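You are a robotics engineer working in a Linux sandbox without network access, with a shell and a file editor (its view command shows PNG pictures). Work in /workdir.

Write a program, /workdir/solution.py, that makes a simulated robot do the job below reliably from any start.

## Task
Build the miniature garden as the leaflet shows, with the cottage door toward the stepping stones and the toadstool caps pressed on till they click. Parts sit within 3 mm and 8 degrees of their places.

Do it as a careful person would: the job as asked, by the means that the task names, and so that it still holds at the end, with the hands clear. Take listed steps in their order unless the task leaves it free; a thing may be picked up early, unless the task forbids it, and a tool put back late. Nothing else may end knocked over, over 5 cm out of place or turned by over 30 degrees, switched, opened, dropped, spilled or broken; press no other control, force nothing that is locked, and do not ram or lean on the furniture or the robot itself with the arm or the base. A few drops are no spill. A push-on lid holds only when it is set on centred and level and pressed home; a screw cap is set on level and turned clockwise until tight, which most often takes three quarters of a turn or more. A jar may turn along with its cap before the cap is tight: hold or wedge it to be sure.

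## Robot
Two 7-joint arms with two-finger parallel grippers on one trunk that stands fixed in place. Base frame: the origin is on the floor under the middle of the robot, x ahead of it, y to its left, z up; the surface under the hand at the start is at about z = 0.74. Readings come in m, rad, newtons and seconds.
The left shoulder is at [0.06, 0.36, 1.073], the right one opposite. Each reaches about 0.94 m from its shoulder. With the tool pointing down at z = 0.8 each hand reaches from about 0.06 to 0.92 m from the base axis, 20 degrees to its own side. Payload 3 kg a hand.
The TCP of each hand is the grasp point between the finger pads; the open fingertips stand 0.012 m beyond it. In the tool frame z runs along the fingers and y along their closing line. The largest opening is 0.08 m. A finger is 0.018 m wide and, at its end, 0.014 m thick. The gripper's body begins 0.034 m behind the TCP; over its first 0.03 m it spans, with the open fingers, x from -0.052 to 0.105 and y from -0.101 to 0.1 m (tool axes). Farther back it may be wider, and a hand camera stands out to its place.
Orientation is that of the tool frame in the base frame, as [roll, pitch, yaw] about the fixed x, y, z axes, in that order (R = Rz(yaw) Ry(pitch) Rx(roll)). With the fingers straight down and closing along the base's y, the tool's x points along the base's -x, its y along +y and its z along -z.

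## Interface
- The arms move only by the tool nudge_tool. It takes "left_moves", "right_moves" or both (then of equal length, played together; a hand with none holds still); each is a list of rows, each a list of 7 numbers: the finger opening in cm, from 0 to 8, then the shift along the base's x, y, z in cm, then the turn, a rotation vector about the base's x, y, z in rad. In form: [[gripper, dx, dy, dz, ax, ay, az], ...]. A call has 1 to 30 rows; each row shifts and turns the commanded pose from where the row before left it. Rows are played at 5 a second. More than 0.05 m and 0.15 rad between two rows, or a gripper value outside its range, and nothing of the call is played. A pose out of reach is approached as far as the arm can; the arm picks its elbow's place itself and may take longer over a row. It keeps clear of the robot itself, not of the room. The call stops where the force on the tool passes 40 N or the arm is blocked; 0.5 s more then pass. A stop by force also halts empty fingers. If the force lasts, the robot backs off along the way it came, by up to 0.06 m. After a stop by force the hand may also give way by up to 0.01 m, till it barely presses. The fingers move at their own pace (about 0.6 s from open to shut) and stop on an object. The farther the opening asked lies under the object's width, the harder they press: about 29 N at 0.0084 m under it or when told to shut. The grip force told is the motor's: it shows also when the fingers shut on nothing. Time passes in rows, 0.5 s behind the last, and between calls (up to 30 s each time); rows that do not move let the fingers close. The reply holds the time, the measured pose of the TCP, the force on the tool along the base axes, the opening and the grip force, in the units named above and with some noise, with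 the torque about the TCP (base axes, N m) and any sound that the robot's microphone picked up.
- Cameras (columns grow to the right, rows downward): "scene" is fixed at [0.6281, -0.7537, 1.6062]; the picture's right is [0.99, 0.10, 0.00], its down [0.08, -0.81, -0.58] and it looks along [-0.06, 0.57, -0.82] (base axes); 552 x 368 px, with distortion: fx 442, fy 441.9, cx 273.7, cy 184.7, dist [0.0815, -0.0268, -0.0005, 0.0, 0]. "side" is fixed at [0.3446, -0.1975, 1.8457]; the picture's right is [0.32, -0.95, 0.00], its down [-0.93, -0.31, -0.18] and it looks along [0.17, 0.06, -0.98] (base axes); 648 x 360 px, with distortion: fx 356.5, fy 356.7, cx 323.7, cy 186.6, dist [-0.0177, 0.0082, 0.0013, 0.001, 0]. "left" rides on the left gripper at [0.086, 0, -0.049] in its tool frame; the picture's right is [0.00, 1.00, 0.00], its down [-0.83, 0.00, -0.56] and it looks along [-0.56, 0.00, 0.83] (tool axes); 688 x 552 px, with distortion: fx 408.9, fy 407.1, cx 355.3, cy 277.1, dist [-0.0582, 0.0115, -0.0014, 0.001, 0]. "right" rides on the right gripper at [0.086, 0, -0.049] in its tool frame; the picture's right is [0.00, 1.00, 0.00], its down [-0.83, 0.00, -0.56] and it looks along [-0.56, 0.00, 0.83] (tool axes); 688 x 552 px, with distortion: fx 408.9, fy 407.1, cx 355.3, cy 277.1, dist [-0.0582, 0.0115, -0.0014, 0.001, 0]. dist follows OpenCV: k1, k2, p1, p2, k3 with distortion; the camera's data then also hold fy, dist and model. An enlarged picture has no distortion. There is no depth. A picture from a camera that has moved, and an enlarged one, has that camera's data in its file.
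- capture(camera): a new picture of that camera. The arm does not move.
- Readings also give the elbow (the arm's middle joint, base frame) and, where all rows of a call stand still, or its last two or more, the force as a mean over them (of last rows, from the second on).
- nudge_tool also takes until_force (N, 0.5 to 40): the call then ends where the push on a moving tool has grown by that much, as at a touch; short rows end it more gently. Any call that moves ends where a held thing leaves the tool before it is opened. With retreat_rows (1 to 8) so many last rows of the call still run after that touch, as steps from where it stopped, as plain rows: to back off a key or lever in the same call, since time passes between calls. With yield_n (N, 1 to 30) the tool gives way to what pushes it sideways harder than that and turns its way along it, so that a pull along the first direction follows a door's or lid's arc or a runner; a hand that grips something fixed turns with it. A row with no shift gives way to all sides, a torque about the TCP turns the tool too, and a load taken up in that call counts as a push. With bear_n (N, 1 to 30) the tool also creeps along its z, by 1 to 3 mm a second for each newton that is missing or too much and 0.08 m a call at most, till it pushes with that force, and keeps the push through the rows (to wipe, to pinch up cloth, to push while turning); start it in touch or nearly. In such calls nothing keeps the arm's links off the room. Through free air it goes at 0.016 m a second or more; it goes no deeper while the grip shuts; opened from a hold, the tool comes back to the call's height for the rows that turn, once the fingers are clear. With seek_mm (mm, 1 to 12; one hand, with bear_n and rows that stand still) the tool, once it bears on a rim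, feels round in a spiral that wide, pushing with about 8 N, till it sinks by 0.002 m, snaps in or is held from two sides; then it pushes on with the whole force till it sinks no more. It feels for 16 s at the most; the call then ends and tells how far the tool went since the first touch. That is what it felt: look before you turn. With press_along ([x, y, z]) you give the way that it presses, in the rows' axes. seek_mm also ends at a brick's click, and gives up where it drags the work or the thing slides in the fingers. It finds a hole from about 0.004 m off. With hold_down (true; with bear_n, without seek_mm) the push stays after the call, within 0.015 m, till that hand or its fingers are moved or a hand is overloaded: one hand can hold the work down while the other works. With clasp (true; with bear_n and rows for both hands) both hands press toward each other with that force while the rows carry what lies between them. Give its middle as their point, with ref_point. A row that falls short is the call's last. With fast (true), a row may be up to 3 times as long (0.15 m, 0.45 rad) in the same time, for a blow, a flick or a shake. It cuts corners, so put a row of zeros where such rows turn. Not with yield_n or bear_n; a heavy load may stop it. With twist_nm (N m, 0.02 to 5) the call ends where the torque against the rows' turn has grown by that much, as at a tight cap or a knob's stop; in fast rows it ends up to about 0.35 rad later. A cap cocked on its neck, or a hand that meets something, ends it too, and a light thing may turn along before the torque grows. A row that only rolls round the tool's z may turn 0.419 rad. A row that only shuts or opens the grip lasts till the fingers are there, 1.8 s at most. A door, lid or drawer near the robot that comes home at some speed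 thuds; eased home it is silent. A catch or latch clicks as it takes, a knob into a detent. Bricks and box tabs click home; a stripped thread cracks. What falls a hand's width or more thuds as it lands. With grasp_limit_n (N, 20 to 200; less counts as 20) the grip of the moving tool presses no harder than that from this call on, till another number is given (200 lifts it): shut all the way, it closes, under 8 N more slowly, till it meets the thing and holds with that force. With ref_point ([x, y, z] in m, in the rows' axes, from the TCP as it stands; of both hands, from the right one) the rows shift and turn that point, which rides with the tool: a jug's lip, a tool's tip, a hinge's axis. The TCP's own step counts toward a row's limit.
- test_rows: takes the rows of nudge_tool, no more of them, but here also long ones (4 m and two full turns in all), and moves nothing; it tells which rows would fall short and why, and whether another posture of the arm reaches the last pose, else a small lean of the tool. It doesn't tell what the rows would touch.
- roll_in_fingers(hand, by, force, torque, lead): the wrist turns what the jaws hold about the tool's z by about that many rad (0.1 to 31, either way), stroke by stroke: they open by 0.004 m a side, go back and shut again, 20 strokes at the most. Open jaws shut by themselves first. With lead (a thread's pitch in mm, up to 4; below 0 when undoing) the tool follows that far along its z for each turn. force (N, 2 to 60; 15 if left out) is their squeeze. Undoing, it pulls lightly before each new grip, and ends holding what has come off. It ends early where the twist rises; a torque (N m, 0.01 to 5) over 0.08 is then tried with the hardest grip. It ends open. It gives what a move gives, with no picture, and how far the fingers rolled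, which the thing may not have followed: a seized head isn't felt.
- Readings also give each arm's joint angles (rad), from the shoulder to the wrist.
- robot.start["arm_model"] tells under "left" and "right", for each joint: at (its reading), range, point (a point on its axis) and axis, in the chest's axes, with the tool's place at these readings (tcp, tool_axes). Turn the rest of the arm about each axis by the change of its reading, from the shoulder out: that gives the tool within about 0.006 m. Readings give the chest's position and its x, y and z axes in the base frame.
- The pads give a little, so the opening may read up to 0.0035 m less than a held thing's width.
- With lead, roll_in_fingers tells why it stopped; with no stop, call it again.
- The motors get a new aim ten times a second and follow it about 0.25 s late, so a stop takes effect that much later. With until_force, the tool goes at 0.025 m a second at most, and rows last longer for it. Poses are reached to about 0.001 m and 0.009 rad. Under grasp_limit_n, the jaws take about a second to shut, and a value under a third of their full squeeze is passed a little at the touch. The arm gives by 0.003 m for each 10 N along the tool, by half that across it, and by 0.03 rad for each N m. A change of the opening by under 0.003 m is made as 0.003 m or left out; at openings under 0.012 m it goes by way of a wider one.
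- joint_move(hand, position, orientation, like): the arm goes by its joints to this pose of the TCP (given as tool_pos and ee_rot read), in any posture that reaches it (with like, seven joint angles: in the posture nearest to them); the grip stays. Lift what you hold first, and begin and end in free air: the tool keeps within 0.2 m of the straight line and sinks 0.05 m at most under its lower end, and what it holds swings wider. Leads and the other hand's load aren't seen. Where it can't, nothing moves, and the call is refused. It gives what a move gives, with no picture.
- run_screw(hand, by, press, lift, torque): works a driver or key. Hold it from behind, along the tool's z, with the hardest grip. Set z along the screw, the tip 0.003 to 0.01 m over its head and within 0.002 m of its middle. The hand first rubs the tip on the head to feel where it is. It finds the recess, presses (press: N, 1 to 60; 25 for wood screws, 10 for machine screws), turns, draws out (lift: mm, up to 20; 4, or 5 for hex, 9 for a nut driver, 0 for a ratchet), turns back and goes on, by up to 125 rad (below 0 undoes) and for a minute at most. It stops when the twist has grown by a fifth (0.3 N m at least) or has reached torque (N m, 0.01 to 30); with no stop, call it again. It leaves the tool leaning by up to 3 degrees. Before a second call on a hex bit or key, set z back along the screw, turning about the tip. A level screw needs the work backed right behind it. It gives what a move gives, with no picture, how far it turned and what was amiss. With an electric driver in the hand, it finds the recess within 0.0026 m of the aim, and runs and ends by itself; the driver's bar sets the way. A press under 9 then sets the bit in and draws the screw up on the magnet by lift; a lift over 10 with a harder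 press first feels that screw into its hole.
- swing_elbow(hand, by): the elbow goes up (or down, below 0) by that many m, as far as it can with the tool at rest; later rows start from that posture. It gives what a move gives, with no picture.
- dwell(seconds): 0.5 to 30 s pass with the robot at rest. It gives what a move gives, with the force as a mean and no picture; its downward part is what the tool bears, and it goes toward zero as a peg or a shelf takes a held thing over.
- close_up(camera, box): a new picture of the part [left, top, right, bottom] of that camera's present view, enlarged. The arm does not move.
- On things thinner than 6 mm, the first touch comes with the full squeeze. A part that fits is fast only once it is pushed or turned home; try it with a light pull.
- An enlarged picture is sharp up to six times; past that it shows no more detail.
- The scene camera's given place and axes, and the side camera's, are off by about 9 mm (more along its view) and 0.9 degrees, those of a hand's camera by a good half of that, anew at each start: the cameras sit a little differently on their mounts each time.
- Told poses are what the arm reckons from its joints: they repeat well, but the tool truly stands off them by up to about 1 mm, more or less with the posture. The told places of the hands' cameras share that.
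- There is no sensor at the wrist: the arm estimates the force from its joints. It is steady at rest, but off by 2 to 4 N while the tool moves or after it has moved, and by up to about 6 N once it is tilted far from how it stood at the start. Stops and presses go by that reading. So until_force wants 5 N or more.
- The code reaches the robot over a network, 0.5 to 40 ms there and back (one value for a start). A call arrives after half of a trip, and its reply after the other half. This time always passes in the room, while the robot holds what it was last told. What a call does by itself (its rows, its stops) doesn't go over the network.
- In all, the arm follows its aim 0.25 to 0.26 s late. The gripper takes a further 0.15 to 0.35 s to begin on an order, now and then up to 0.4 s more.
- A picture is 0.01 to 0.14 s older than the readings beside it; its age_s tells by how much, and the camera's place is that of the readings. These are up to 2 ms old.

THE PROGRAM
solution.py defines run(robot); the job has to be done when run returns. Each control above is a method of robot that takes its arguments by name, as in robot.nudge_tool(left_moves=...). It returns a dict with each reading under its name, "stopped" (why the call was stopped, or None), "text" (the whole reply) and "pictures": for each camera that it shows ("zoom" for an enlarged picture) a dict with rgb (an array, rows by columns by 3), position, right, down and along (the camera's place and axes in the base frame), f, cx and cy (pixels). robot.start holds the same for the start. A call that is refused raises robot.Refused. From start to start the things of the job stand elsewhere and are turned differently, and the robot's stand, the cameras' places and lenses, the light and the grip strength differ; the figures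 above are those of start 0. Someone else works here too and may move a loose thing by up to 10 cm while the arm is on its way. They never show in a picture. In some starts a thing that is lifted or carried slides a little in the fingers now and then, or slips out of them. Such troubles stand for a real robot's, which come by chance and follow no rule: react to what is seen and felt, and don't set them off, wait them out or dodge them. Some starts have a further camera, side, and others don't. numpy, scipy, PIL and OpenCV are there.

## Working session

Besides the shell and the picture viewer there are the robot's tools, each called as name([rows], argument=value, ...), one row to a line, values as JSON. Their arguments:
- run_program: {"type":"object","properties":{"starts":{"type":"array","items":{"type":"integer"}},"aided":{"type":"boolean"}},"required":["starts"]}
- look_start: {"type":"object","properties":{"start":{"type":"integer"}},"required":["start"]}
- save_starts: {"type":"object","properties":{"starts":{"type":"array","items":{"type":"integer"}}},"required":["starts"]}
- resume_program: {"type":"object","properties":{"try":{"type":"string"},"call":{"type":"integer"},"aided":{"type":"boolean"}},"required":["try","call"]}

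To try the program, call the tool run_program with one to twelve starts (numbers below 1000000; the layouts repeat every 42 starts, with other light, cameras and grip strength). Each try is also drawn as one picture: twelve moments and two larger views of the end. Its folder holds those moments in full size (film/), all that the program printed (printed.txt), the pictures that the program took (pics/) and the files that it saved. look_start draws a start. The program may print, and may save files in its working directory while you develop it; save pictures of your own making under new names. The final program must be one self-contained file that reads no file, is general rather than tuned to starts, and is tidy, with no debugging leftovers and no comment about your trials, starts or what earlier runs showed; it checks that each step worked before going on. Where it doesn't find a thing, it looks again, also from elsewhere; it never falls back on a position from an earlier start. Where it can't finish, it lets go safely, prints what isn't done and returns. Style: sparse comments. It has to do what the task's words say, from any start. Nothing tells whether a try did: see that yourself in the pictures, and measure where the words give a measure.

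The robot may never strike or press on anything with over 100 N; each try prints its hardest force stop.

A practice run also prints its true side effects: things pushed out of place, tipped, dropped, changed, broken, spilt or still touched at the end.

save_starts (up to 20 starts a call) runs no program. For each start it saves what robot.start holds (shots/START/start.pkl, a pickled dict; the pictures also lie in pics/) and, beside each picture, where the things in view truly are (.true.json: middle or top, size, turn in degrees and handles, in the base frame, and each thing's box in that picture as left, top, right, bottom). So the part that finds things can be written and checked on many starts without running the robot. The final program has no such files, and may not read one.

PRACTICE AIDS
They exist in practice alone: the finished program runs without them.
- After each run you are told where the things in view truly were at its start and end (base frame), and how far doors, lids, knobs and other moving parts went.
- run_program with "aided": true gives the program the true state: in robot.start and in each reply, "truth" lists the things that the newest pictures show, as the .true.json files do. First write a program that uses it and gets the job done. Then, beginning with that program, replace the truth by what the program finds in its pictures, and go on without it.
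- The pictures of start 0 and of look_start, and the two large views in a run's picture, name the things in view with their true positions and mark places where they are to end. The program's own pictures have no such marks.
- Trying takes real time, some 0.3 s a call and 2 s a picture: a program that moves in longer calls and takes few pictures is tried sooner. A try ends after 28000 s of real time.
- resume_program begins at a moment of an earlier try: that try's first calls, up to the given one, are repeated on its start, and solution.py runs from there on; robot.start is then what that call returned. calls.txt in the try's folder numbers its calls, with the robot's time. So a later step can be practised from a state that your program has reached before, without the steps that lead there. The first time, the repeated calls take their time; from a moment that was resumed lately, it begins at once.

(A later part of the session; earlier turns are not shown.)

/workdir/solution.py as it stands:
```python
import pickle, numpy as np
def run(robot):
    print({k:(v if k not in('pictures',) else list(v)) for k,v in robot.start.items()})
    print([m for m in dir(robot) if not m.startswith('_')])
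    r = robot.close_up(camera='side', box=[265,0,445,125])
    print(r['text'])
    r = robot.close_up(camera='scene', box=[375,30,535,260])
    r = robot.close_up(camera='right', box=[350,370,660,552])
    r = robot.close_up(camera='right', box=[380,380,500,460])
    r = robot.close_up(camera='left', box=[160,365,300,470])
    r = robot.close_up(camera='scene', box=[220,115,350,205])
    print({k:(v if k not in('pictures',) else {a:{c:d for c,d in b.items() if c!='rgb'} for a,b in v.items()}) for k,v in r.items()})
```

```bash
cd /workdir; python3 - <<'EOF'
import json,glob,collections
import numpy as np
allp=collections.defaultdict(list)
for s in range(20):
    th={}
    for f in glob.glob(f'shots/{s}/pics/*.true.json'):
        for t in json.load(open(f))['things']:
            th[(t['name'],tuple(t['centre']))]=t
    b=[t for t in th.values() if t['name']=='garden base'][0]
    print(s,len(th),b['centre'],b['yaw'],b['size'],b['foot_top_z'], [k for k in b if k not in('name','centre','size','yaw','tilt','foot_top_z','box')])
    for t in th.values(): allp[t['name']].append(t)
for n,l in allp.items():
    c=np.array([t['centre'] for t in l])
    print(n,len(l),set(tuple(t['size']) for t in l),c.min(0),c.max(0),set(t['tilt'] for t in l))
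    if n in('cottage','footbridge','picket fence','cottage roof','chimney'): print('   ',sorted(int(t['yaw']) for t in l))
EOF
```

```text
0 16 [0.564, -0.077, 0.752] -172.0 [0.26, 0.17, 0.024] [0.74, 0.764] []
1 16 [0.518, -0.123, 0.752] -8.0 [0.26, 0.17, 0.024] [0.74, 0.764] []
2 16 [0.661, -0.161, 0.752] -174.0 [0.26, 0.17, 0.024] [0.74, 0.764] []
3 16 [0.517, -0.08, 0.752] -2.0 [0.26, 0.17, 0.024] [0.74, 0.764] []
4 16 [0.599, -0.183, 0.752] -88.0 [0.26, 0.17, 0.024] [0.74, 0.764] []
5 16 [0.655, -0.08, 0.752] -90.0 [0.26, 0.17, 0.024] [0.74, 0.764] []
6 16 [0.649, -0.094, 0.752] -167.0 [0.26, 0.17, 0.024] [0.74, 0.764] []
7 16 [0.559, -0.055, 0.752] 155.0 [0.26, 0.17, 0.024] [0.74, 0.764] []
8 16 [0.578, -0.024, 0.752] -82.0 [0.26, 0.17, 0.024] [0.74, 0.764] []
9 16 [0.515, -0.086, 0.752] -75.0 [0.26, 0.17, 0.024] [0.74, 0.764] []
10 16 [0.512, 0.042, 0.752] -53.0 [0.26, 0.17, 0.024] [0.74, 0.764] []
11 16 [0.653, -0.109, 0.752] -174.0 [0.26, 0.17, 0.024] [0.74, 0.764] []
12 16 [0.673, 0.011, 0.752] -171.0 [0.26, 0.17, 0.024] [0.74, 0.764] []
13 16 [0.426, -0.052, 0.752] 36.0 [0.26, 0.17, 0.024] [0.74, 0.764] []
14 16 [0.605, 0.02, 0.752] -90.0 [0.26, 0.17, 0.024] [0.74, 0.764] []
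15 16 [0.593, 0.02, 0.752] 100.0 [0.26, 0.17, 0.024] [0.74, 0.764] []
16 16 [0.536, 0.016, 0.752] -170.0 [0.26, 0.17, 0.024] [0.74, 0.764] []
17 16 [0.537, -0.07, 0.752] -85.0 [0.26, 0.17, 0.024] [0.74, 0.764] []
18 16 [0.542, -0.128, 0.752] -95.0 [0.26, 0.17, 0.024] [0.74, 0.764] []
19 16 [0.632, -0.003, 0.752] -90.0 [0.26, 0.17, 0.024] [0.74, 0.764] []
garden base 20 {(0.26, 0.17, 0.024)} [ 0.426 -0.183  0.752] [0.673 0.042 0.752] {0}
cottage 20 {(0.048, 0.04, 0.052)} [ 0.338 -0.096  0.766] [0.938 0.355 0.766] {0}
    [-158, -154, -146, -135, -94, -72, -65, -62, -58, -49, -48, -27, 57, 116, 133, 137, 138, 149, 167, 174]
footbridge 20 {(0.066, 0.027, 0.036)} [ 0.414 -0.471  0.758] [ 0.871 -0.052  0.758] {0}
    [-121, -117, -90, -71, -57, -50, -33, 1, 22, 35, 65, 72, 96, 96, 96, 104, 125, 134, 141, 171]
picket fence 40 {(0.056, 0.012, 0.036)} [ 0.395 -0.574  0.758] [0.947 0.022 0.758] {0}
    [-179, -177, -158, -135, -133, -125, -120, -64, -11, -11, -7, -7, -2, 13, 18, 37, 50, 59, 62, 66, 68, 73, 87, 90, 94, 101, 105, 115, 123, 125, 128, 128, 140, 149, 160, 165, 168, 169, 170, 175]
fir trunk 20 {(0.016, 0.016, 0.068)} [ 0.524 -0.078  0.774] [0.835 0.208 0.774] {0}
toadstool stem 40 {(0.017, 0.017, 0.035)} [ 0.396 -0.501  0.757] [0.95  0.188 0.757] {0}
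lamp post 20 {(0.016, 0.016, 0.066)} [0.624 0.054 0.773] [0.839 0.325 0.773] {0}
cottage roof 20 {(0.054, 0.05, 0.031)} [ 0.349 -0.016  0.755] [0.856 0.348 0.755] {0}
    [-159, -150, -115, -111, -100, -93, -81, -30, -23, 16, 26, 66, 73, 81, 85, 115, 116, 118, 126, 149]
chimney 20 {(0.014, 0.014, 0.038)} [ 0.363 -0.009  0.759] [0.763 0.458 0.759] {0}
    [-167, -152, -139, -114, -112, -51, -7, 2, 8, 37, 43, 56, 66, 94, 103, 118, 122, 122, 132, 164]
lower fir tier 20 {(0.052, 0.052, 0.024)} [ 0.424 -0.236  0.752] [0.819 0.359 0.752] {0}
fir top 20 {(0.038, 0.038, 0.042)} [ 0.343 -0.078  0.761] [0.823 0.419 0.761] {0}
toadstool cap 40 {(0.032, 0.032, 0.019)} [ 0.441 -0.565  0.749] [ 0.905 -0.005  0.749] {0}
plant cup 7 {(0.038, 0.038, 0.066)} [0.635 0.352 0.773] [0.685 0.502 0.773] {0}
spout 13 {(0.025, 0.025, 0.029)} [0.56  0.295 0.754] [0.66  0.495 0.754] {0}
```

```bash
mkdir -p /workdir/dev; cd /workdir; cat > dev/util.py <<'EOF'
import json,glob,pickle,numpy as np,cv2
from PIL import Image
def truth(s):
    th={}
    for f in glob.glob(f'/workdir/shots/{s}/pics/*.true.json'):
        for t in json.load(open(f))['things']:
            th[(t['name'],tuple(t['centre']))]=t
    return list(th.values())
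def start(s): return pickle.load(open(f'/workdir/shots/{s}/start.pkl','rb'))
def load(path):
    p=json.load(open(path.replace('.png','.json'))); p['rgb']=np.array(Image.open(path).convert('RGB')); return p
def project(p,X):
    X=np.asarray(X,float); d=X-np.array(p['position'])
    z=d@np.array(p['along']); x=d@np.array(p['right'])/z; y=d@np.array(p['down'])/z
    if 'dist' in p:
        k1,k2,p1,p2,k3=p['dist']; r2=x*x+y*y; g=1+k1*r2+k2*r2*r2+k3*r2**3
        x,y=x*g+2*p1*x*y+p2*(r2+2*x*x), y*g+p1*(r2+2*y*y)+2*p2*x*y
    return np.stack([p['f']*x+p['cx'],p.get('fy',p['f'])*y+p['cy']],-1)
def ortho(p,c,yaw,z,w,h,res):
    u=(np.arange(int(w/res))+.5)*res-w/2; v=h/2-(np.arange(int(h/res))+.5)*res
    U,V=np.meshgrid(u,v); cs,sn=np.cos(yaw),np.sin(yaw)
    X=np.stack([c[0]+cs*U-sn*V,c[1]+sn*U+cs*V,np.full_like(U,z)],-1)
    q=project(p,X).astype(np.float32)
    return cv2.remap(p['rgb'],q[...,0],q[...,1],cv2.INTER_LINEAR)
def montage(ims,n,path):
    h=max(i.shape[0] for i in ims); w=max(i.shape[1] for i in ims)
    M=np.zeros((h*((len(ims)+n-1)//n),w*n,3),np.uint8)
    for k,i in enumerate(ims):
        if i.ndim==2: i=np.dstack([i]*3)
        M[k//n*h:k//n*h+i.shape[0],k%n*w:k%n*w+i.shape[1]]=i
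    Image.fromarray(M).save(path)
EOF
cd dev; python3 - <<'EOF'
from util import *
ims=[]
for s in range(20):
    b=[t for t in truth(s) if t['name']=='garden base'][0]
    d=start(s)
    best=None
    for c in ['scene','side']:
        im=ortho(d['pictures'][c],b['centre'],np.radians(b['yaw']),0.758,0.32,0.23,0.001)
        g=((im[...,1].astype(int)-im[...,0])>10).sum()
        if best is None or g>best[0]*1.1: best=(g,im)
    ims.append(best[1])
montage(ims,5,'/tmp/m.png')
EOF
```

```text
(no output)
```

View /tmp/m.png

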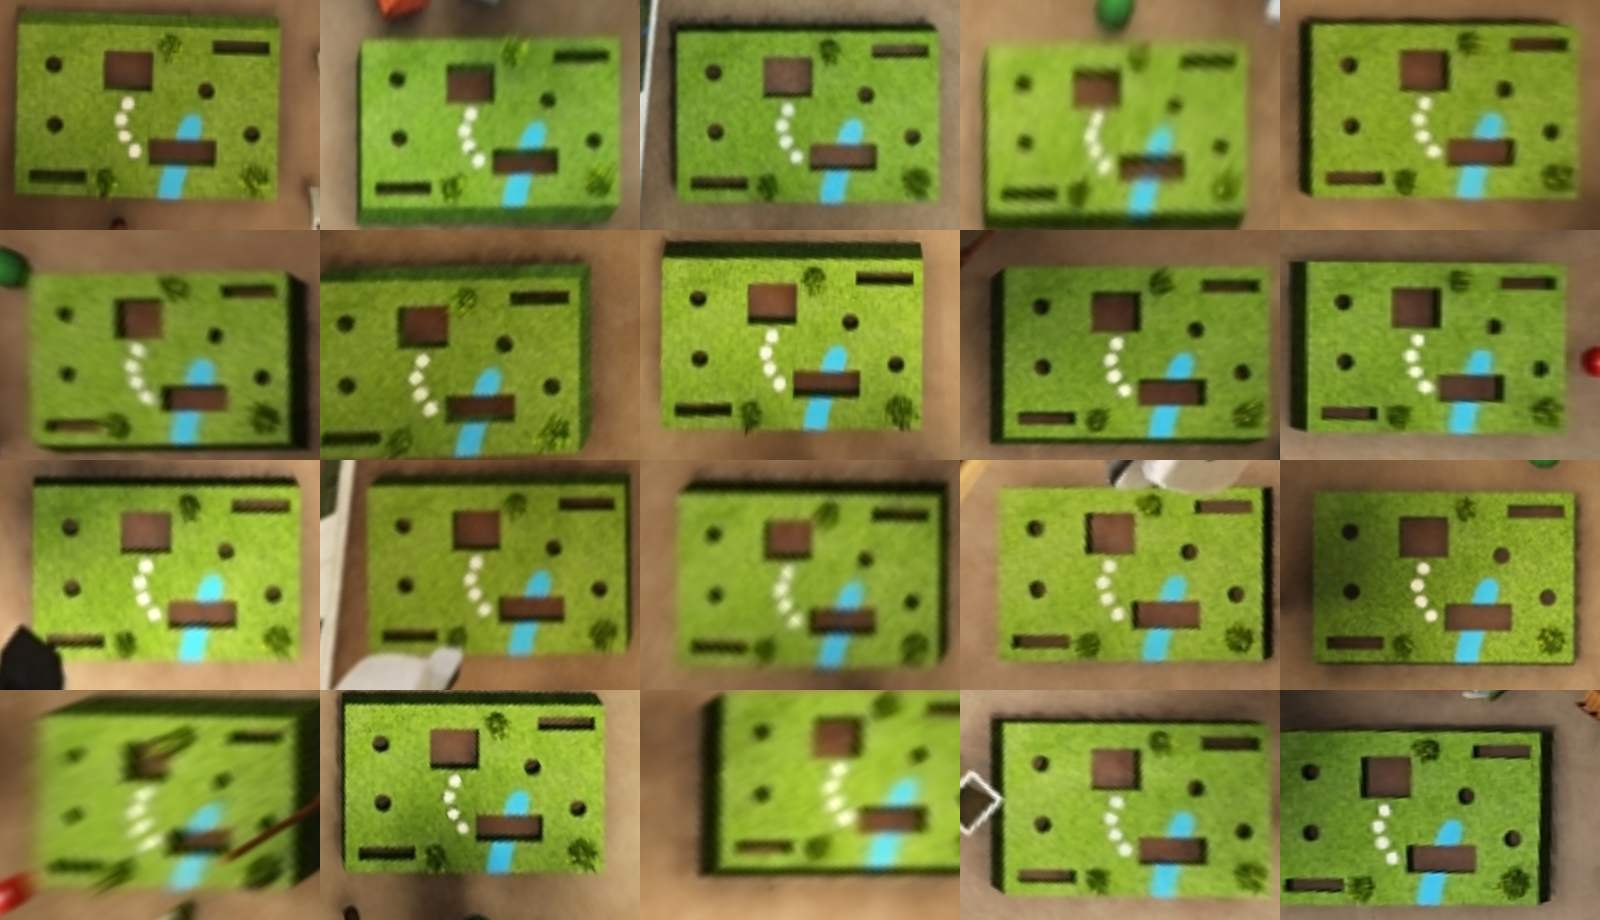

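```bash
cd /workdir; cat > dev/lib0.py <<'EOF'
import numpy as np, time, json, pickle
from scipy.spatial.transform import Rotation as Rot
DOWN=np.array([[-1.,0,0],[0,1,0],[0,0,-1]])
def Rz(a): return Rot.from_euler('z',a).as_matrix()
def tool(yaw,pitch=0.,roll=0.):
    return Rz(np.radians(yaw))@Rot.from_euler('xy',[roll,pitch],degrees=True).as_matrix()@DOWN
class B:
    def __init__(s,robot):
        s.r=robot; s.st=dict(robot.start); s.g={'left':8,'right':8}; s.log=[]
    def upd(s,r):
        s.st.update({k:v for k,v in r.items() if k!='pictures'}); return r
    def pose(s,h):
        return np.array(s.st[h+'_tool_pos']),Rot.from_euler('xyz',s.st[h+'_ee_rot']).as_matrix()
    def rows(s,h,p,R,g=None,step=0.045):
        p0,R0=s.pose(h); R=R0 if R is None else R
        if g is not None: s.g[h]=g
        d=np.array(p)-p0; w=Rot.from_matrix(R@R0.T).as_rotvec()
        n=max(1,int(np.ceil(max(np.linalg.norm(d)/step,np.linalg.norm(w)/0.14))))
        return [[s.g[h],*(d*100/n),*(w/n)]]*n
    def go(s,h,p,R=None,g=None,step=0.045,**k):
        rows=s.rows(h,p,R,g,step)
        while rows:
            t=time.time()
            r=s.upd(s.r.nudge_tool(**{h+'_moves':[list(map(float,x)) for x in rows[:30]]},**k)); rows=rows[30:]
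            if r['stopped']: print('STOP',r['stopped']); break
        print('go',h,np.round(p,4),'->',s.st[h+'_tool_pos'],s.st[h+'_ee_rot'],s.st[h+'_ft_force'],s.st[h+'_joint angles'],list(r.get('pictures',{})),round(time.time()-t,2))
        return r
    def look(s,h,target,dist,yaw,pitch=0,roll=0):
        R=tool(yaw,pitch,roll)
        along=R@np.array([-0.5618,0,0.8273])
        cam=np.array(target)-along*dist
        return s.go(h,cam-R@np.array([0.086,0,-0.049]),R)
EOF
cat dev/lib0.py > solution.py; cat >> solution.py <<'EOF'
def run(robot):
    b=B(robot)
    r=b.go('left',[0.5,0.35,1.08],tool(0)); print(r['text']); print(r.keys())
    r=b.go('right',[0.66,-0.1,1.05],tool(0,-10))
    t=time.time(); r=robot.capture(camera='right'); print(time.time()-t, r['text'], r.keys())
    for box in ([150,100,370,270],[330,100,550,270],[150,230,370,400],[330,230,550,400]):
        t=time.time(); robot.close_up(camera='right',box=box); print(time.time()-t)
    print(robot.test_rows(right_moves=[[8,30,0,-20,0,0,0]]))
    print(robot.test_rows(right_moves=[[8,0,0,0,0,0,3.0]]))
    print(robot.test_rows(right_moves=[[8,0,0,0,0,0,-3.0]]))
    b.look('right',[0.564,-0.077,0.755],0.28,0,20)
    robot.capture(camera='right')
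EOF
```

```text
(no output)
```

run_program(starts=[0])

```text
start 0: the program ran to its end; ended at 5 s after 12 calls; force stops 0; side effects: none; picture: runs/003_start0/film.png
truly, at the start (base frame, m): garden base middle [0.564, -0.077, 0.752], turned -172.0 degrees; cottage middle [0.629, 0.252, 0.766], turned -146.0 degrees; footbridge middle [0.746, -0.201, 0.758], turned 96.0 degrees; picket fence middle [0.909, -0.34, 0.758], turned 165.0 degrees; picket fence middle [0.765, -0.311, 0.758], turned -11.0 degrees; fir trunk middle [0.574, 0.054, 0.774], turned -117.0 degrees; toadstool stem middle [0.396, -0.145, 0.757], turned -74.0 degrees; toadstool stem middle [0.58, -0.369, 0.757], turned -89.0 degrees; lamp post middle [0.674, 0.113, 0.773], turned -114.0 degrees; cottage roof middle [0.576, 0.155, 0.755], turned 115.0 degrees; chimney middle [0.383, -0.009, 0.759], turned 2.0 degrees; lower fir tier middle [0.819, 0.229, 0.752], turned -128.0 degrees; fir top middle [0.746, 0.041, 0.761], turned 179.0 degrees; toadstool cap middle [0.685, -0.36, 0.749], turned -10.0 degrees; toadstool cap middle [0.678, -0.465, 0.749], turned 117.0 degrees; plant cup middle [0.635, 0.402, 0.773], turned -90.0 degrees
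truly, at the end (base frame, m): garden base middle [0.564, -0.077, 0.752], turned -172.0 degrees; cottage middle [0.629, 0.252, 0.766], turned -146.0 degrees; footbridge middle [0.746, -0.201, 0.758], turned 96.0 degrees; picket fence middle [0.909, -0.34, 0.758], turned 165.0 degrees; picket fence middle [0.765, -0.311, 0.758], turned -11.0 degrees; fir trunk middle [0.574, 0.054, 0.774], turned -117.0 degrees; toadstool stem middle [0.396, -0.145, 0.757], turned -74.0 degrees; toadstool stem middle [0.58, -0.369, 0.757], turned -89.0 degrees; lamp post middle [0.674, 0.113, 0.773], turned -114.0 degrees; cottage roof middle [0.576, 0.155, 0.755], turned 115.0 degrees; chimney middle [0.383, -0.009, 0.759], turned 2.0 degrees; lower fir tier middle [0.819, 0.229, 0.752], turned -128.0 degrees; fir top middle [0.746, 0.041, 0.761], turned 179.0 degrees; toadstool cap middle [0.685, -0.36, 0.749], turned -10.0 degrees; toadstool cap middle [0.678, -0.465, 0.749], turned 117.0 degrees; spout middle [0.56, 0.395, 0.754], turned -90.0 degrees
.045] [] 1.53
time_s: 1.8
left_tool_pos: [0.4998, 0.35, 1.0798]
left_ee_rot: [-3.138, 0.003, -3.142]
left_ft_force: [1.1, -0.5, -0.8]
left_torque: [0.13, 0.01, 0.06]
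left_opening: 0.0799
left_grip_force: 0.0
left_joint angles: [0.112, -0.333, -0.084, 2.403, -0.028, 1.068, 0.045]
left_elbow: [0.0349, 0.3702, 1.398]
right_tool_pos: [0.4584, -0.29, 1.0817]
right_ee_rot: [3.141, 0.0, 3.142]
right_ft_force: [-0.1, -0.1, -2.0]
right_torque: [0.03, 0.06, 0.05]
right_opening: 0.0799
right_grip_force: 0.0
right_joint angles: [0.087, -0.449, 0.08, 2.499, 0.038, 1.091, 0.141]
right_elbow: [-0.0027, -0.359, 1.3929]
left joints allow a turn about the tool's z of: [4.538, -2.094]
chest position: [0.0001, -0.0003, 1.0729]
chest axes: [[1.0, 0.0001, -0.0001], [-0.0001, 1.0, 0.0001], [0.0001, -0.0001, 1.0]]
dict_keys(['stopped', 'text', 'time_s', 'left_tool_pos', 'left_ee_rot', 'left_ft_force', 'left_torque', 'left_opening', 'left_grip_force', 'left_joint angles', 'left_elbow', 'right_tool_pos', 'right_ee_rot', 'right_ft_force', 'right_torque', 'right_opening', 'right_grip_force', 'right_joint angles', 'right_elbow', "left joints allow a turn about the tool's z of", 'chest position', 'chest axes', 'pictures'])
go right [ 0.66 -0.1   1.05] -> [0.66, -0.0998, 1.0503] [-3.138, 0.171, 3.14] [-0.9, -2.4, 1.4] [0.202, 0.265, 0.243, 1.824, -0.175, 0.913, 0.531] [] 1.63
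1.4650754928588867 taken dict_keys(['stopped', 'text', 'taken', 'pictures'])
1.2023742198944092
1.0314302444458008
0.9748308658599854
0.81406569480896
{'stopped': None, 'text': 'right hand would fall short: row 1 (row 1: the arm is stretched; short by 0.122 m and 0.0 rad; no clear posture reaches the last pose from here)', 'right hand would fall short': 'row 1 (row 1: the arm is stretched; short by 0.122 m and 0.0 rad; no clear posture reaches the last pose from here)', 'pictures': {}}
{'stopped': None, 'text': 'every row is in reach', 'every row is in reach': '', 'pictures': {}}
{'stopped': None, 'text': 'right hand would fall short: row 1 (row 1: joint 7 at its end (1 is at the shoulder); short by 0.0 m and 0.716 rad; another posture of the arm reaches the last pose)', 'right hand would fall short': 'row 1 (row 1: joint 7 at its end (1 is at the shoulder); short by 0.0 m and 0.716 rad; another posture of the arm reaches the last pose)', 'pictures': {}}
go right [ 0.5595 -0.077   0.951 ] -> [0.5593, -0.0771, 0.9516] [3.14, -0.347, 3.138] [-1.4, -2.5, -1.4] [0.194, 0.398, 0.304, 1.827, 0.051, 1.239, 0.473] [] 1.26
```

```bash
cd /workdir; ls runs/003_start0/pics; cd dev; python3 - <<'EOF'
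from util import *
fs=sorted(glob.glob('/workdir/runs/003_start0/pics/*.png'))[4:]
print(fs)
montage([load(f)['rgb'][::-1,::-1] for f in fs],3,'/tmp/m.png')
EOF
```

```text
000_left.json
000_left.png
000_right.json
000_right.png
000_scene.json
000_scene.png
000_side.json
000_side.png
003_right.json
003_right.png
004_zoom.json
004_zoom.png
005_zoom.json
005_zoom.png
006_zoom.json
006_zoom.png
007_zoom.json
007_zoom.png
013_right.json
013_right.png
['/workdir/runs/003_start0/pics/003_right.png', '/workdir/runs/003_start0/pics/004_zoom.png', '/workdir/runs/003_start0/pics/005_zoom.png', '/workdir/runs/003_start0/pics/006_zoom.png', '/workdir/runs/003_start0/pics/007_zoom.png', '/workdir/runs/003_start0/pics/013_right.png']
```

View /tmp/m.png

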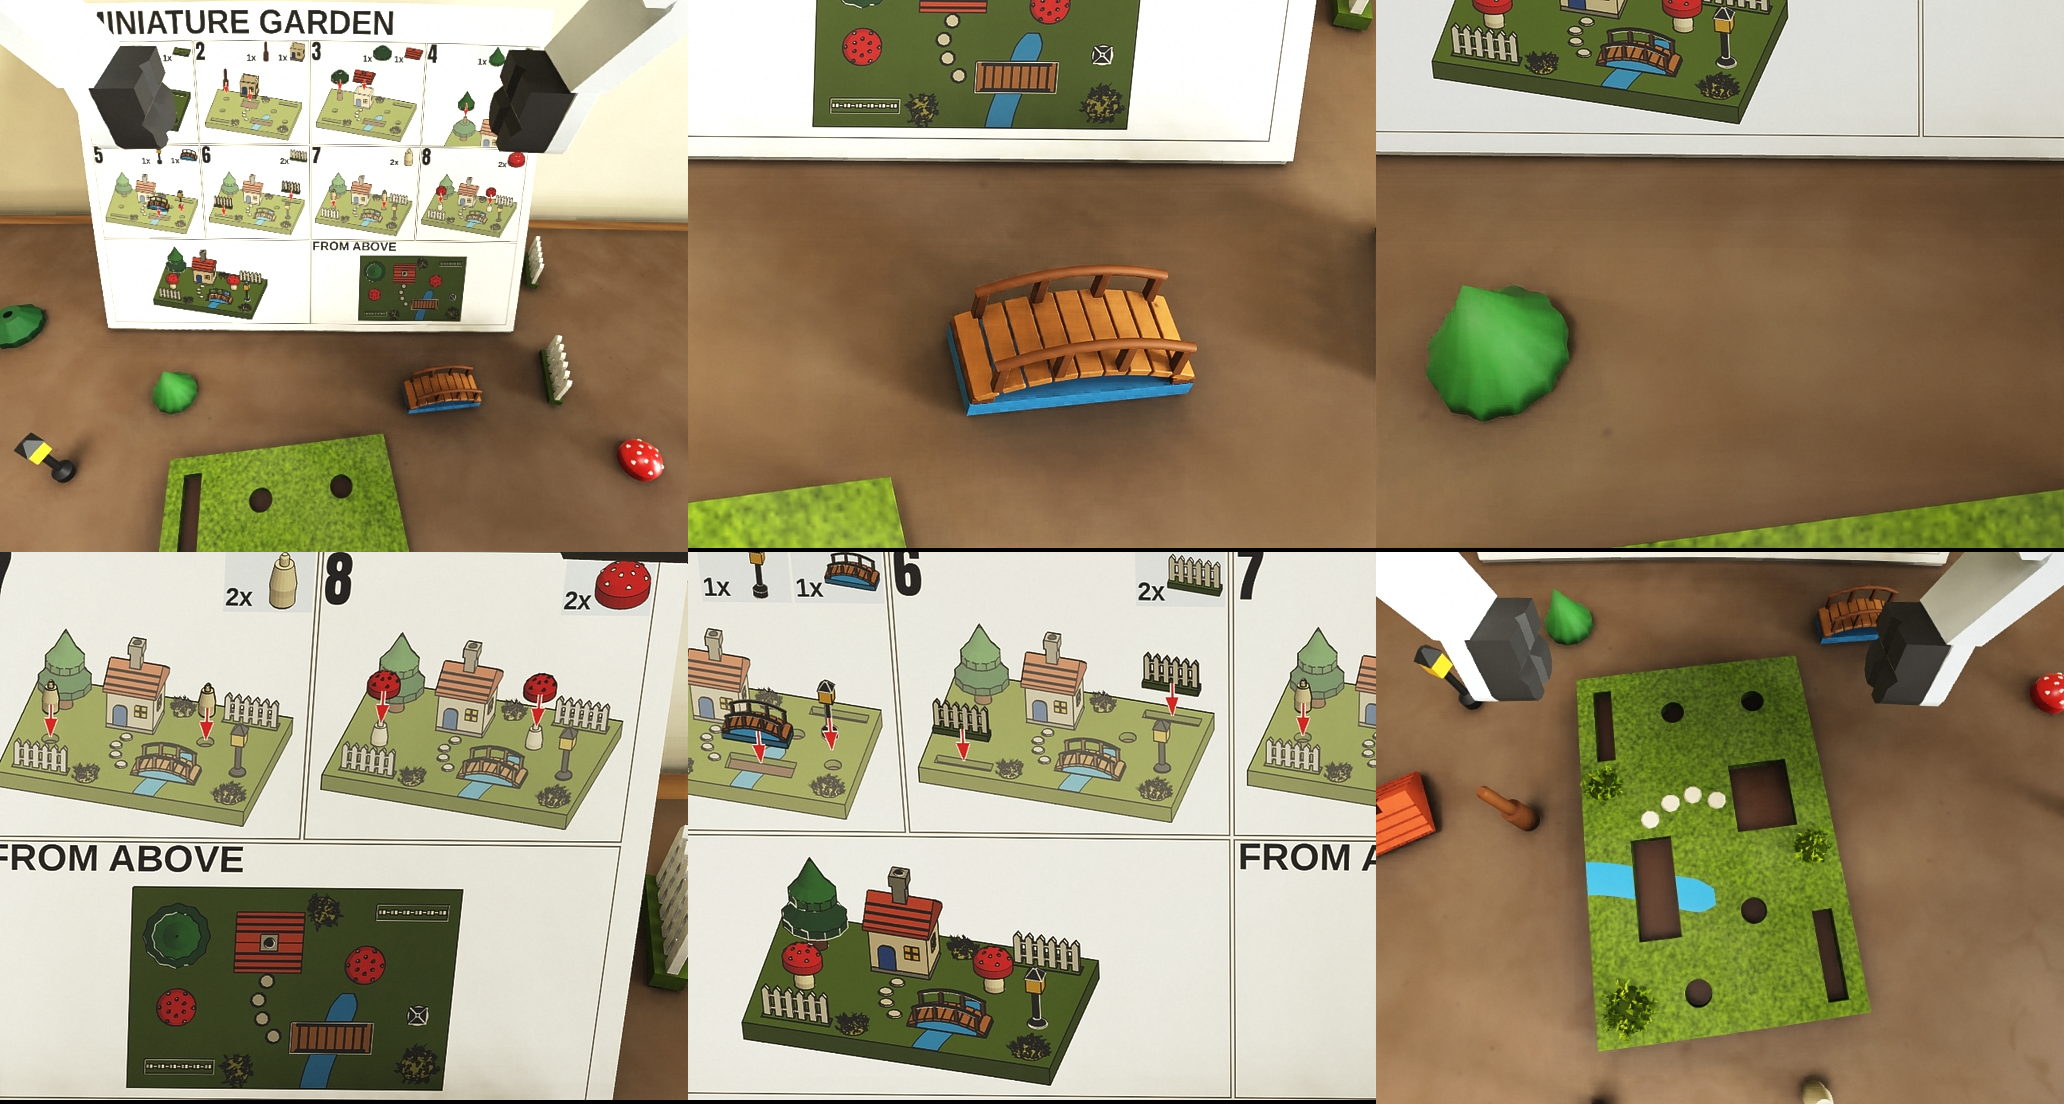

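```bash
cd /workdir; cat dev/lib0.py > solution.py; cat >> solution.py <<'EOF'
def proj(p,X):
    d=np.array(X)-p['position']; return np.array([d@p['right'],d@p['down']])/(d@p['along'])*408+[355,277]
def run(robot):
    b=B(robot); log=[]
    def snap(h,name,zoom=None):
        if zoom is None: r=robot.capture(camera=h)
        else: r=robot.close_up(camera=h,box=[355-zoom,277-int(zoom*.8),355+zoom,277+int(zoom*.8)])
        p=list(r['pictures'].values())[0]
        log.append(dict(name=name,hand=h,pic=p,pose=b.pose(h)))
    T={'cottage':[0.629,0.252,0.766],'bridge':[0.746,-0.201,0.758],'fence':[0.765,-0.311,0.758],'trunk':[0.574,0.054,0.774],'stem':[0.58,-0.369,0.757],
       'lamp':[0.674,0.113,0.773],'roof':[0.576,0.155,0.755],'chimney':[0.383,-0.009,0.759],'tier':[0.819,0.229,0.752],'top':[0.746,0.041,0.761],'cap':[0.685,-0.36,0.749]}
    base=[0.564,-0.077,0.755]
    def calib(h,sg):
        for d,yaw,pitch in [(0.3,0,34),(0.3,0,0),(0.3,sg*50,10),(0.3,sg*100,25),(0.22,sg*100,34),(0.22,-sg*30,34),(0.33,-sg*60,15)]:
            b.look(h,base,d,yaw,pitch); snap(h,'base')
    def parts(h,names,sg):
        for n in names:
            for d,yaw,pitch in [(0.25,0,30),(0.27,0,-22),(0.27,sg*60,-22)]:
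                if n=='tier' and pitch>0: pitch=10
                b.look(h,T[n],d,yaw,pitch); snap(h,n,70)
    b.go('left',[0.45,0.4,1.08],tool(0))
    calib('right',1)
    parts('right',['bridge','fence','cap','stem'],1)
    b.go('right',[0.45,-0.4,1.08],tool(0))
    calib('left',-1)
    parts('left',['chimney','trunk','top','lamp','roof','cottage','tier'],-1)
    pickle.dump(log,open('views.pkl','wb'))
EOF
```

```text
(no output)
```

run_program(starts=[0])

```text
start 0: the program ran to its end; ended at 114 s after 96 calls; force stops 0; side effects: none; picture: runs/004_start0/film.png
truly, at the start (base frame, m): garden base middle [0.564, -0.077, 0.752], turned -172.0 degrees; cottage middle [0.629, 0.252, 0.766], turned -146.0 degrees; footbridge middle [0.746, -0.201, 0.758], turned 96.0 degrees; picket fence middle [0.909, -0.34, 0.758], turned 165.0 degrees; picket fence middle [0.765, -0.311, 0.758], turned -11.0 degrees; fir trunk middle [0.574, 0.054, 0.774], turned -117.0 degrees; toadstool stem middle [0.396, -0.145, 0.757], turned -74.0 degrees; toadstool stem middle [0.58, -0.369, 0.757], turned -89.0 degrees; lamp post middle [0.674, 0.113, 0.773], turned -114.0 degrees; cottage roof middle [0.576, 0.155, 0.755], turned 115.0 degrees; chimney middle [0.383, -0.009, 0.759], turned 2.0 degrees; lower fir tier middle [0.819, 0.229, 0.752], turned -128.0 degrees; fir top middle [0.746, 0.041, 0.761], turned 179.0 degrees; toadstool cap middle [0.685, -0.36, 0.749], turned -10.0 degrees; toadstool cap middle [0.678, -0.465, 0.749], turned 117.0 degrees; plant cup middle [0.635, 0.402, 0.773], turned -90.0 degrees
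truly, at the end (base frame, m): garden base middle [0.564, -0.077, 0.752], turned -172.0 degrees; cottage middle [0.629, 0.252, 0.766], turned -146.0 degrees; footbridge middle [0.746, -0.201, 0.758], turned 96.0 degrees; picket fence middle [0.909, -0.34, 0.758], turned 165.0 degrees; picket fence middle [0.765, -0.311, 0.758], turned -11.0 degrees; fir trunk middle [0.574, 0.054, 0.774], turned -117.0 degrees; toadstool stem middle [0.396, -0.145, 0.757], turned -74.0 degrees; toadstool stem middle [0.58, -0.369, 0.757], turned -89.0 degrees; lamp post middle [0.674, 0.113, 0.773], turned -114.0 degrees; cottage roof middle [0.576, 0.155, 0.755], turned 115.0 degrees; chimney middle [0.383, -0.009, 0.759], turned 2.0 degrees; lower fir tier middle [0.819, 0.229, 0.752], turned -128.0 degrees; fir top middle [0.746, 0.041, 0.761], turned 179.0 degrees; toadstool cap middle [0.685, -0.36, 0.749], turned -10.0 degrees; toadstool cap middle [0.678, -0.465, 0.749], turned 117.0 degrees; plant cup middle [0.78, 0.405, 0.773], turned -90.0 degrees
12] [3.138, 0.387, 2.089] [-1.5, -1.1, 0.3] [1.925, -0.831, -1.717, 2.506, -1.204, 0.532, 0.073] [] 1.32
go left [0.7778 0.041  0.9249] -> [0.7011, 0.0765, 0.9214] [-3.042, -0.272, 2.822] [-0.4, 0.6, -0.1] [2.859, -1.346, -1.731, 1.122, -1.08, 1.717, 0.522] [] 2.04
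go left [0.6198 0.041  0.8981] -> [0.6196, 0.0413, 0.8977] [-3.138, 0.382, 3.14] [0.0, -0.1, -0.4] [2.538, -1.141, -1.777, 1.983, -1.642, 1.138, 1.428] [] 1.45
go left [0.6829 0.1503 0.8981] -> [0.6826, 0.15, 0.8981] [3.138, 0.386, 2.089] [-2.3, -0.3, 0.0] [2.244, -1.368, -1.723, 1.908, -1.398, 0.977, -0.082] [] 1.54
go left [0.7058 0.113  0.9369] -> [0.7022, 0.1183, 0.9321] [-3.077, -0.398, 2.977] [-0.8, 0.1, 0.1] [2.854, -1.381, -1.674, 1.012, -1.082, 1.885, 0.609] [] 1.55
go left [0.5478 0.113  0.9101] -> [0.5483, 0.1134, 0.9095] [3.138, 0.386, -3.138] [0.0, -0.5, 0.0] [2.21, -1.208, -1.607, 2.327, -1.726, 1.243, 1.477] [] 1.14
go left [0.6109 0.2223 0.9101] -> [0.6105, 0.2218, 0.9102] [-3.138, 0.382, 2.094] [-0.4, -0.5, 1.2] [1.92, -1.414, -1.634, 2.211, -1.447, 1.045, -0.082] [] 1.44
go left [0.6078 0.155  0.9189] -> [0.6076, 0.1541, 0.9192] [3.135, -0.527, -3.138] [0.9, 2.2, -0.7] [2.548, -1.216, -1.778, 1.531, -0.806, 1.742, 0.866] [] 1.79
go left [0.4498 0.155  0.8921] -> [0.4504, 0.1554, 0.8919] [-3.138, 0.391, 3.14] [1.4, 0.7, 0.3] [1.957, -0.941, -1.564, 2.651, -1.696, 0.995, 1.62] [] 1.39
go left [0.5129 0.2643 0.8921] -> [0.5126, 0.2644, 0.8917] [3.14, 0.386, 2.089] [-1.3, -0.9, -0.4] [1.627, -1.161, -1.691, 2.546, -1.389, 0.784, -0.098] [] 1.48
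go left [0.6608 0.252  0.9299] -> [0.6611, 0.2522, 0.9295] [3.135, -0.525, -3.138] [-0.2, 0.9, 0.4] [2.562, -1.059, -1.997, 1.367, -0.679, 1.758, 0.583] [] 2.7
go left [0.5028 0.252  0.9031] -> [0.501, 0.2531, 0.9028] [-3.14, 0.384, -3.138] [1.3, -1.1, -0.6] [1.695, -0.565, -1.602, 2.623, -1.499, 0.552, 1.332] [] 1.17
go left [0.5659 0.3613 0.9031] -> [0.568, 0.3596, 0.9031] [-3.14, 0.381, 2.091] [-1.1, 0.2, 0.3] [1.564, -1.07, -1.716, 2.388, -1.124, 0.766, -0.447] [] 1.65
go left [0.7928 0.229  0.9169] -> [0.7926, 0.2305, 0.9165] [3.138, -0.18, -3.136] [-1.0, 0.8, -0.6] [2.857, -1.176, -2.161, 0.925, -0.817, 1.555, 0.454] [] 1.52
go left [0.6928 0.229  0.8891] -> [0.6924, 0.2279, 0.889] [3.14, 0.393, 3.133] [1.8, 0.8, 0.0] [2.337, -0.826, -2.07, 2.005, -1.386, 0.684, 1.089] [] 1.51
go left [0.7559 0.3383 0.8891] -> [0.7554, 0.3377, 0.8896] [-3.14, 0.386, 2.089] [-0.4, 0.5, -0.3] [2.121, -1.244, -1.868, 1.702, -1.051, 0.915, -0.574] [] 1.52
```

```bash
cd /workdir; ls runs/004_start0; cut -c1-220 runs/004_start0/printed.txt | head -40; cd dev; python3 - <<'EOF'
from util import *
V=pickle.load(open('/workdir/runs/004_start0/views.pkl','rb'))
def sel(ns): return [v['pic']['rgb'][::-1,::-1][:,70:620] for v in V if v['name'] in ns]
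montage(sel(['bridge','fence','cap','stem']),3,'/tmp/m1.png')
montage(sel(['chimney','trunk','top','lamp']),3,'/tmp/m2.png')
montage(sel(['roof','cottage','tier']),3,'/tmp/m3.png')
montage([cv2.resize(v['pic']['rgb'],None,fx=.6,fy=.6) for v in V if v['name']=='base'],4,'/tmp/m4.png')
EOF
```

```text
calls.txt
film
film.png
pics
printed.txt
solution.py
views.pkl
go left [0.45 0.4  1.08] -> [0.4499, 0.3999, 1.0798] [-3.138, 0.003, -3.142] [0.4, -0.9, -0.6] [0.058, -0.494, -0.148, 2.539, -0.075, 1.091, -0.04] [] 1.39
go right [ 0.607  -0.077   0.9663] -> [0.6067, -0.0779, 0.9685] [-3.137, -0.59, 3.136] [-1.0, -2.1, -2.4] [0.246, 0.679, 0.216, 1.33, 0.108, 1.682, 0.438] [] 1.78
go right [ 0.4815 -0.077   0.9542] -> [0.4822, -0.0761, 0.952] [-3.138, 0.0, -3.14] [-1.7, -1.1, -0.5] [0.337, 0.056, 0.255, 2.339, -0.023, 0.752, 0.607] [] 1.44
go right [ 0.534  -0.1128  0.9655] -> [0.5341, -0.1125, 0.9655] [3.136, -0.18, -2.266] [-1.9, 0.1, -0.4] [0.258, 0.182, 0.25, 2.096, -0.122, 1.042, -0.298] [] 1.5
go right [ 0.5624 -0.0678  0.9704] -> [0.5617, -0.0678, 0.9704] [3.141, -0.433, -1.394] [-1.0, -1.4, 0.3] [0.354, 0.332, 0.311, 1.895, -0.518, 1.197, -0.829] [] 1.36
go right [ 0.5565 -0.0344  0.8863] -> [0.5565, -0.0349, 0.8864] [-3.139, -0.594, -1.399] [-2.1, 0.0, 1.0] [0.485, 0.565, 0.272, 1.773, -0.674, 1.262, -0.644] [] 0.96
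go right [ 0.6014 -0.0986  0.8863] -> [0.6002, -0.0971, 0.8867] [-3.138, -0.594, 2.618] [-3.0, -1.4, -2.2] [0.243, 0.614, 0.098, 1.667, 0.393, 1.297, 0.665] [] 2.92
go right [ 0.545  -0.0441  0.9971] -> [0.5461, -0.0443, 0.9971] [3.138, -0.259, 2.093] [-1.6, -0.4, -3.1] [0.456, 0.176, 0.059, 2.049, 0.309, 0.939, 1.377] [] 1.75
go right [ 0.7778 -0.201   0.9219] -> [0.7401, -0.1764, 0.9339] [-3.119, -0.48, 2.967] [-0.4, -3.8, -4.3] [0.195, 1.204, 0.059, 0.461, 0.113, 1.929, 0.414] [] 1.61
go right [ 0.6198 -0.201   0.8951] -> [0.6193, -0.2007, 0.8953] [3.14, 0.386, 3.14] [-0.9, 0.1, -0.2] [0.597, 0.298, -0.319, 2.353, -0.155, 0.14, 0.459] [] 1.49
go right [ 0.6829 -0.3103  0.8951] -> [0.683, -0.3099, 0.8951] [-3.14, 0.379, -2.092] [-1.4, 0.4, -2.0] [-0.532, 0.475, 0.586, 2.086, 0.166, 0.469, -1.211] [] 1.41
go right [ 0.7968 -0.311   0.9219] -> [0.777, -0.3114, 0.9181] [3.077, -0.384, -2.955] [-3.4, -1.0, -1.2] [0.019, 1.185, 0.136, 0.531, -0.098, 1.817, -0.084] [] 1.81
go right [ 0.6388 -0.311   0.8951] -> [0.6377, -0.3102, 0.8958] [3.136, 0.387, -3.141] [-1.0, -1.8, -1.1] [0.031, 0.281, 0.028, 2.365, -0.225, 0.112, 0.276] [] 1.55
go right [ 0.7019 -0.4203  0.8951] -> [0.7022, -0.4209, 0.8945] [3.14, 0.383, -2.091] [-0.4, 0.6, -1.0] [-0.869, 0.625, 0.761, 1.957, -0.089, 0.593, -1.215] [] 1.58
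go right [ 0.7168 -0.36    0.9129] -> [0.7187, -0.3597, 0.9125] [-3.136, -0.525, 3.133] [-2.3, -2.8, -1.1] [-0.173, 0.925, 0.298, 1.051, -0.202, 1.723, 0.105] [] 2.16
go right [ 0.5588 -0.36    0.8861] -> [0.5579, -0.3598, 0.886] [-3.138, 0.386, -3.138] [-0.1, -0.8, -1.4] [-0.262, 0.147, 0.182, 2.625, -0.407, -0.012, 0.319] [] 1.33
go right [ 0.6219 -0.4693  0.8861] -> [0.6218, -0.4698, 0.8859] [3.14, 0.379, -2.094] [-1.6, -0.6, -1.8] [-1.312, 0.641, 1.044, 2.203, -0.325, 0.546, -1.159] [] 1.84
go right [ 0.6118 -0.369   0.9209] -> [0.6121, -0.3682, 0.921] [-3.135, -0.516, 3.142] [-2.5, -0.6, -1.5] [-0.578, 0.602, 0.672, 1.719, -0.318, 1.48, 0.216] [] 2.0
go right [ 0.4538 -0.369   0.8941] -> [0.4537, -0.3697, 0.8945] [3.136, 0.382, 3.138] [-1.8, -1.2, -0.6] [-0.333, -0.103, 0.545, 2.868, 1.047, -0.028, -0.831] [] 1.33
go right [ 0.5169 -0.4783  0.8941] -> [0.5172, -0.4783, 0.8934] [3.14, 0.38, -2.091] [0.6, 1.2, -1.0] [-0.483, 0.089, 0.169, 2.499, 0.686, 0.588, -1.95] [] 1.55
go right [ 0.45 -0.4   1.08] -> [0.4495, -0.4001, 1.0797] [-3.136, -0.002, -3.14] [-3.3, -0.9, -0.8] [-0.557, -0.532, 0.417, 2.532, 0.225, 1.115, -0.295] [] 1.38
go left [ 0.607  -0.077   0.9663] -> [0.6052, -0.0728, 0.9688] [3.14, -0.584, -3.141] [0.3, -0.2, 0.1] [0.503, 1.15, 0.216, 0.506, 0.148, 1.97, 0.665] [] 2.62
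go left [ 0.4815 -0.077   0.9542] -> [0.4821, -0.0767, 0.9535] [3.141, 0.0, 3.138] [-0.4, -0.1, -0.1] [0.642, 0.314, 0.169, 1.972, -0.068, 0.862, 0.843] [] 1.22
go left [ 0.534  -0.0412  0.9655] -> [0.5338, -0.041, 0.9659] [-3.136, -0.176, 2.269] [0.1, -1.5, 0.1] [0.49, 0.431, 0.25, 1.735, -0.134, 1.166, -0.082] [] 1.34
go left [ 0.5624 -0.0862  0.9704] -> [0.5627, -0.0861, 0.9697] [3.135, -0.442, 1.4] [-1.2, -0.9, -1.6] [0.649, 0.66, 0.241, 1.368, -0.49, 1.443, -0.738] [] 1.43
go left [ 0.5565 -0.1196  0.8863] -> [0.5562, -0.1195, 0.8873] [-3.138, -0.592, 1.393] [-0.1, -1.7, -1.1] [0.777, 0.934, 0.19, 1.114, -0.571, 1.557, -0.682] [] 0.83
go left [ 0.6014 -0.0554  0.8863] -> [0.5669, -0.1023, 0.8855] [3.142, -0.585, 2.002] [-0.1, -1.1, -1.9] [0.787, 1.335, 0.089, 0.353, -0.283, 2.009, -0.354] [] 1.72
go left [ 0.545  -0.1099  0.9971] -> [0.5448, -0.1092, 0.9976] [-3.141, -0.269, -2.089] [-1.3, -0.6, -0.1] [0.956, 0.442, -0.286, 1.686, 0.456, 1.028, 1.513] [] 2.6
go left [ 0.4148 -0.009   0.9229] -> [0.4146, -0.0089, 0.9233] [-3.138, -0.522, 3.138] [1.0, 0.5, 0.3] [0.819, 0.314, -0.131, 2.025, 0.382, 1.25, 0.478] [] 1.3
go left [ 0.2568 -0.009   0.8961] -> [0.2566, -0.0099, 0.8958] [3.136, 0.387, 3.141] [-0.5, -0.8, -0.1] [1.033, -0.065, 0.079, 2.702, -0.834, 0.471, 1.859] [] 1.12
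go left [0.3199 0.1003 0.8961] -> [0.3198, 0.1011, 0.8962] [-3.136, 0.387, 2.096] [-1.5, -0.1, 0.4] [1.381, -0.234, -0.881, 2.993, -0.75, -0.04, 0.192] [] 1.2
go left [0.6058 0.054  0.9379] -> [0.6063, 0.0541, 0.9374] [3.136, -0.527, -3.138] [1.0, 1.3, 1.5] [2.859, -1.061, -2.004, 1.353, -0.564, 1.669, 0.845] [] 1.68
go left [0.4478 0.054  0.9111] -> [0.4475, 0.0538, 0.9113] [-3.138, 0.384, 3.14] [-0.7, -1.1, -0.1] [2.398, -0.358, -1.752, 2.492, -1.236, 0.588, 1.644] [] 1.21
go left [0.5109 0.1633 0.9111] -> [0.5107, 0.1627, 0.9112] [3.138, 0.387, 2.089] [-1.5, -1.1, 0.3] [1.925, -0.831, -1.717, 2.506, -1.204, 0.532, 0.073] [] 1.32
go left [0.7778 0.041  0.9249] -> [0.7011, 0.0765, 0.9214] [-3.042, -0.272, 2.822] [-0.4, 0.6, -0.1] [2.859, -1.346, -1.731, 1.122, -1.08, 1.717, 0.522] [] 2.04
go left [0.6198 0.041  0.8981] -> [0.6196, 0.0413, 0.8977] [-3.138, 0.382, 3.14] [0.0, -0.1, -0.4] [2.538, -1.141, -1.777, 1.983, -1.642, 1.138, 1.428] [] 1.45
go left [0.6829 0.1503 0.8981] -> [0.6826, 0.15, 0.8981] [3.138, 0.386, 2.089] [-2.3, -0.3, 0.0] [2.244, -1.368, -1.723, 1.908, -1.398, 0.977, -0.082] [] 1.54
go left [0.7058 0.113  0.9369] -> [0.7022, 0.1183, 0.9321] [-3.077, -0.398, 2.977] [-0.8, 0.1, 0.1] [2.854, -1.381, -1.674, 1.012, -1.082, 1.885, 0.609] [] 1.55
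go left [0.5478 0.113  0.9101] -> [0.5483, 0.1134, 0.9095] [3.138, 0.386, -3.138] [0.0, -0.5, 0.0] [2.21, -1.208, -1.607, 2.327, -1.726, 1.243, 1.477] [] 1.14
go left [0.6109 0.2223 0.9101] -> [0.6105, 0.2218, 0.9102] [-3.138, 0.382, 2.094] [-0.4, -0.5, 1.2] [1.92, -1.414, -1.634, 2.211, -1.447, 1.045, -0.082] [] 1.44
```

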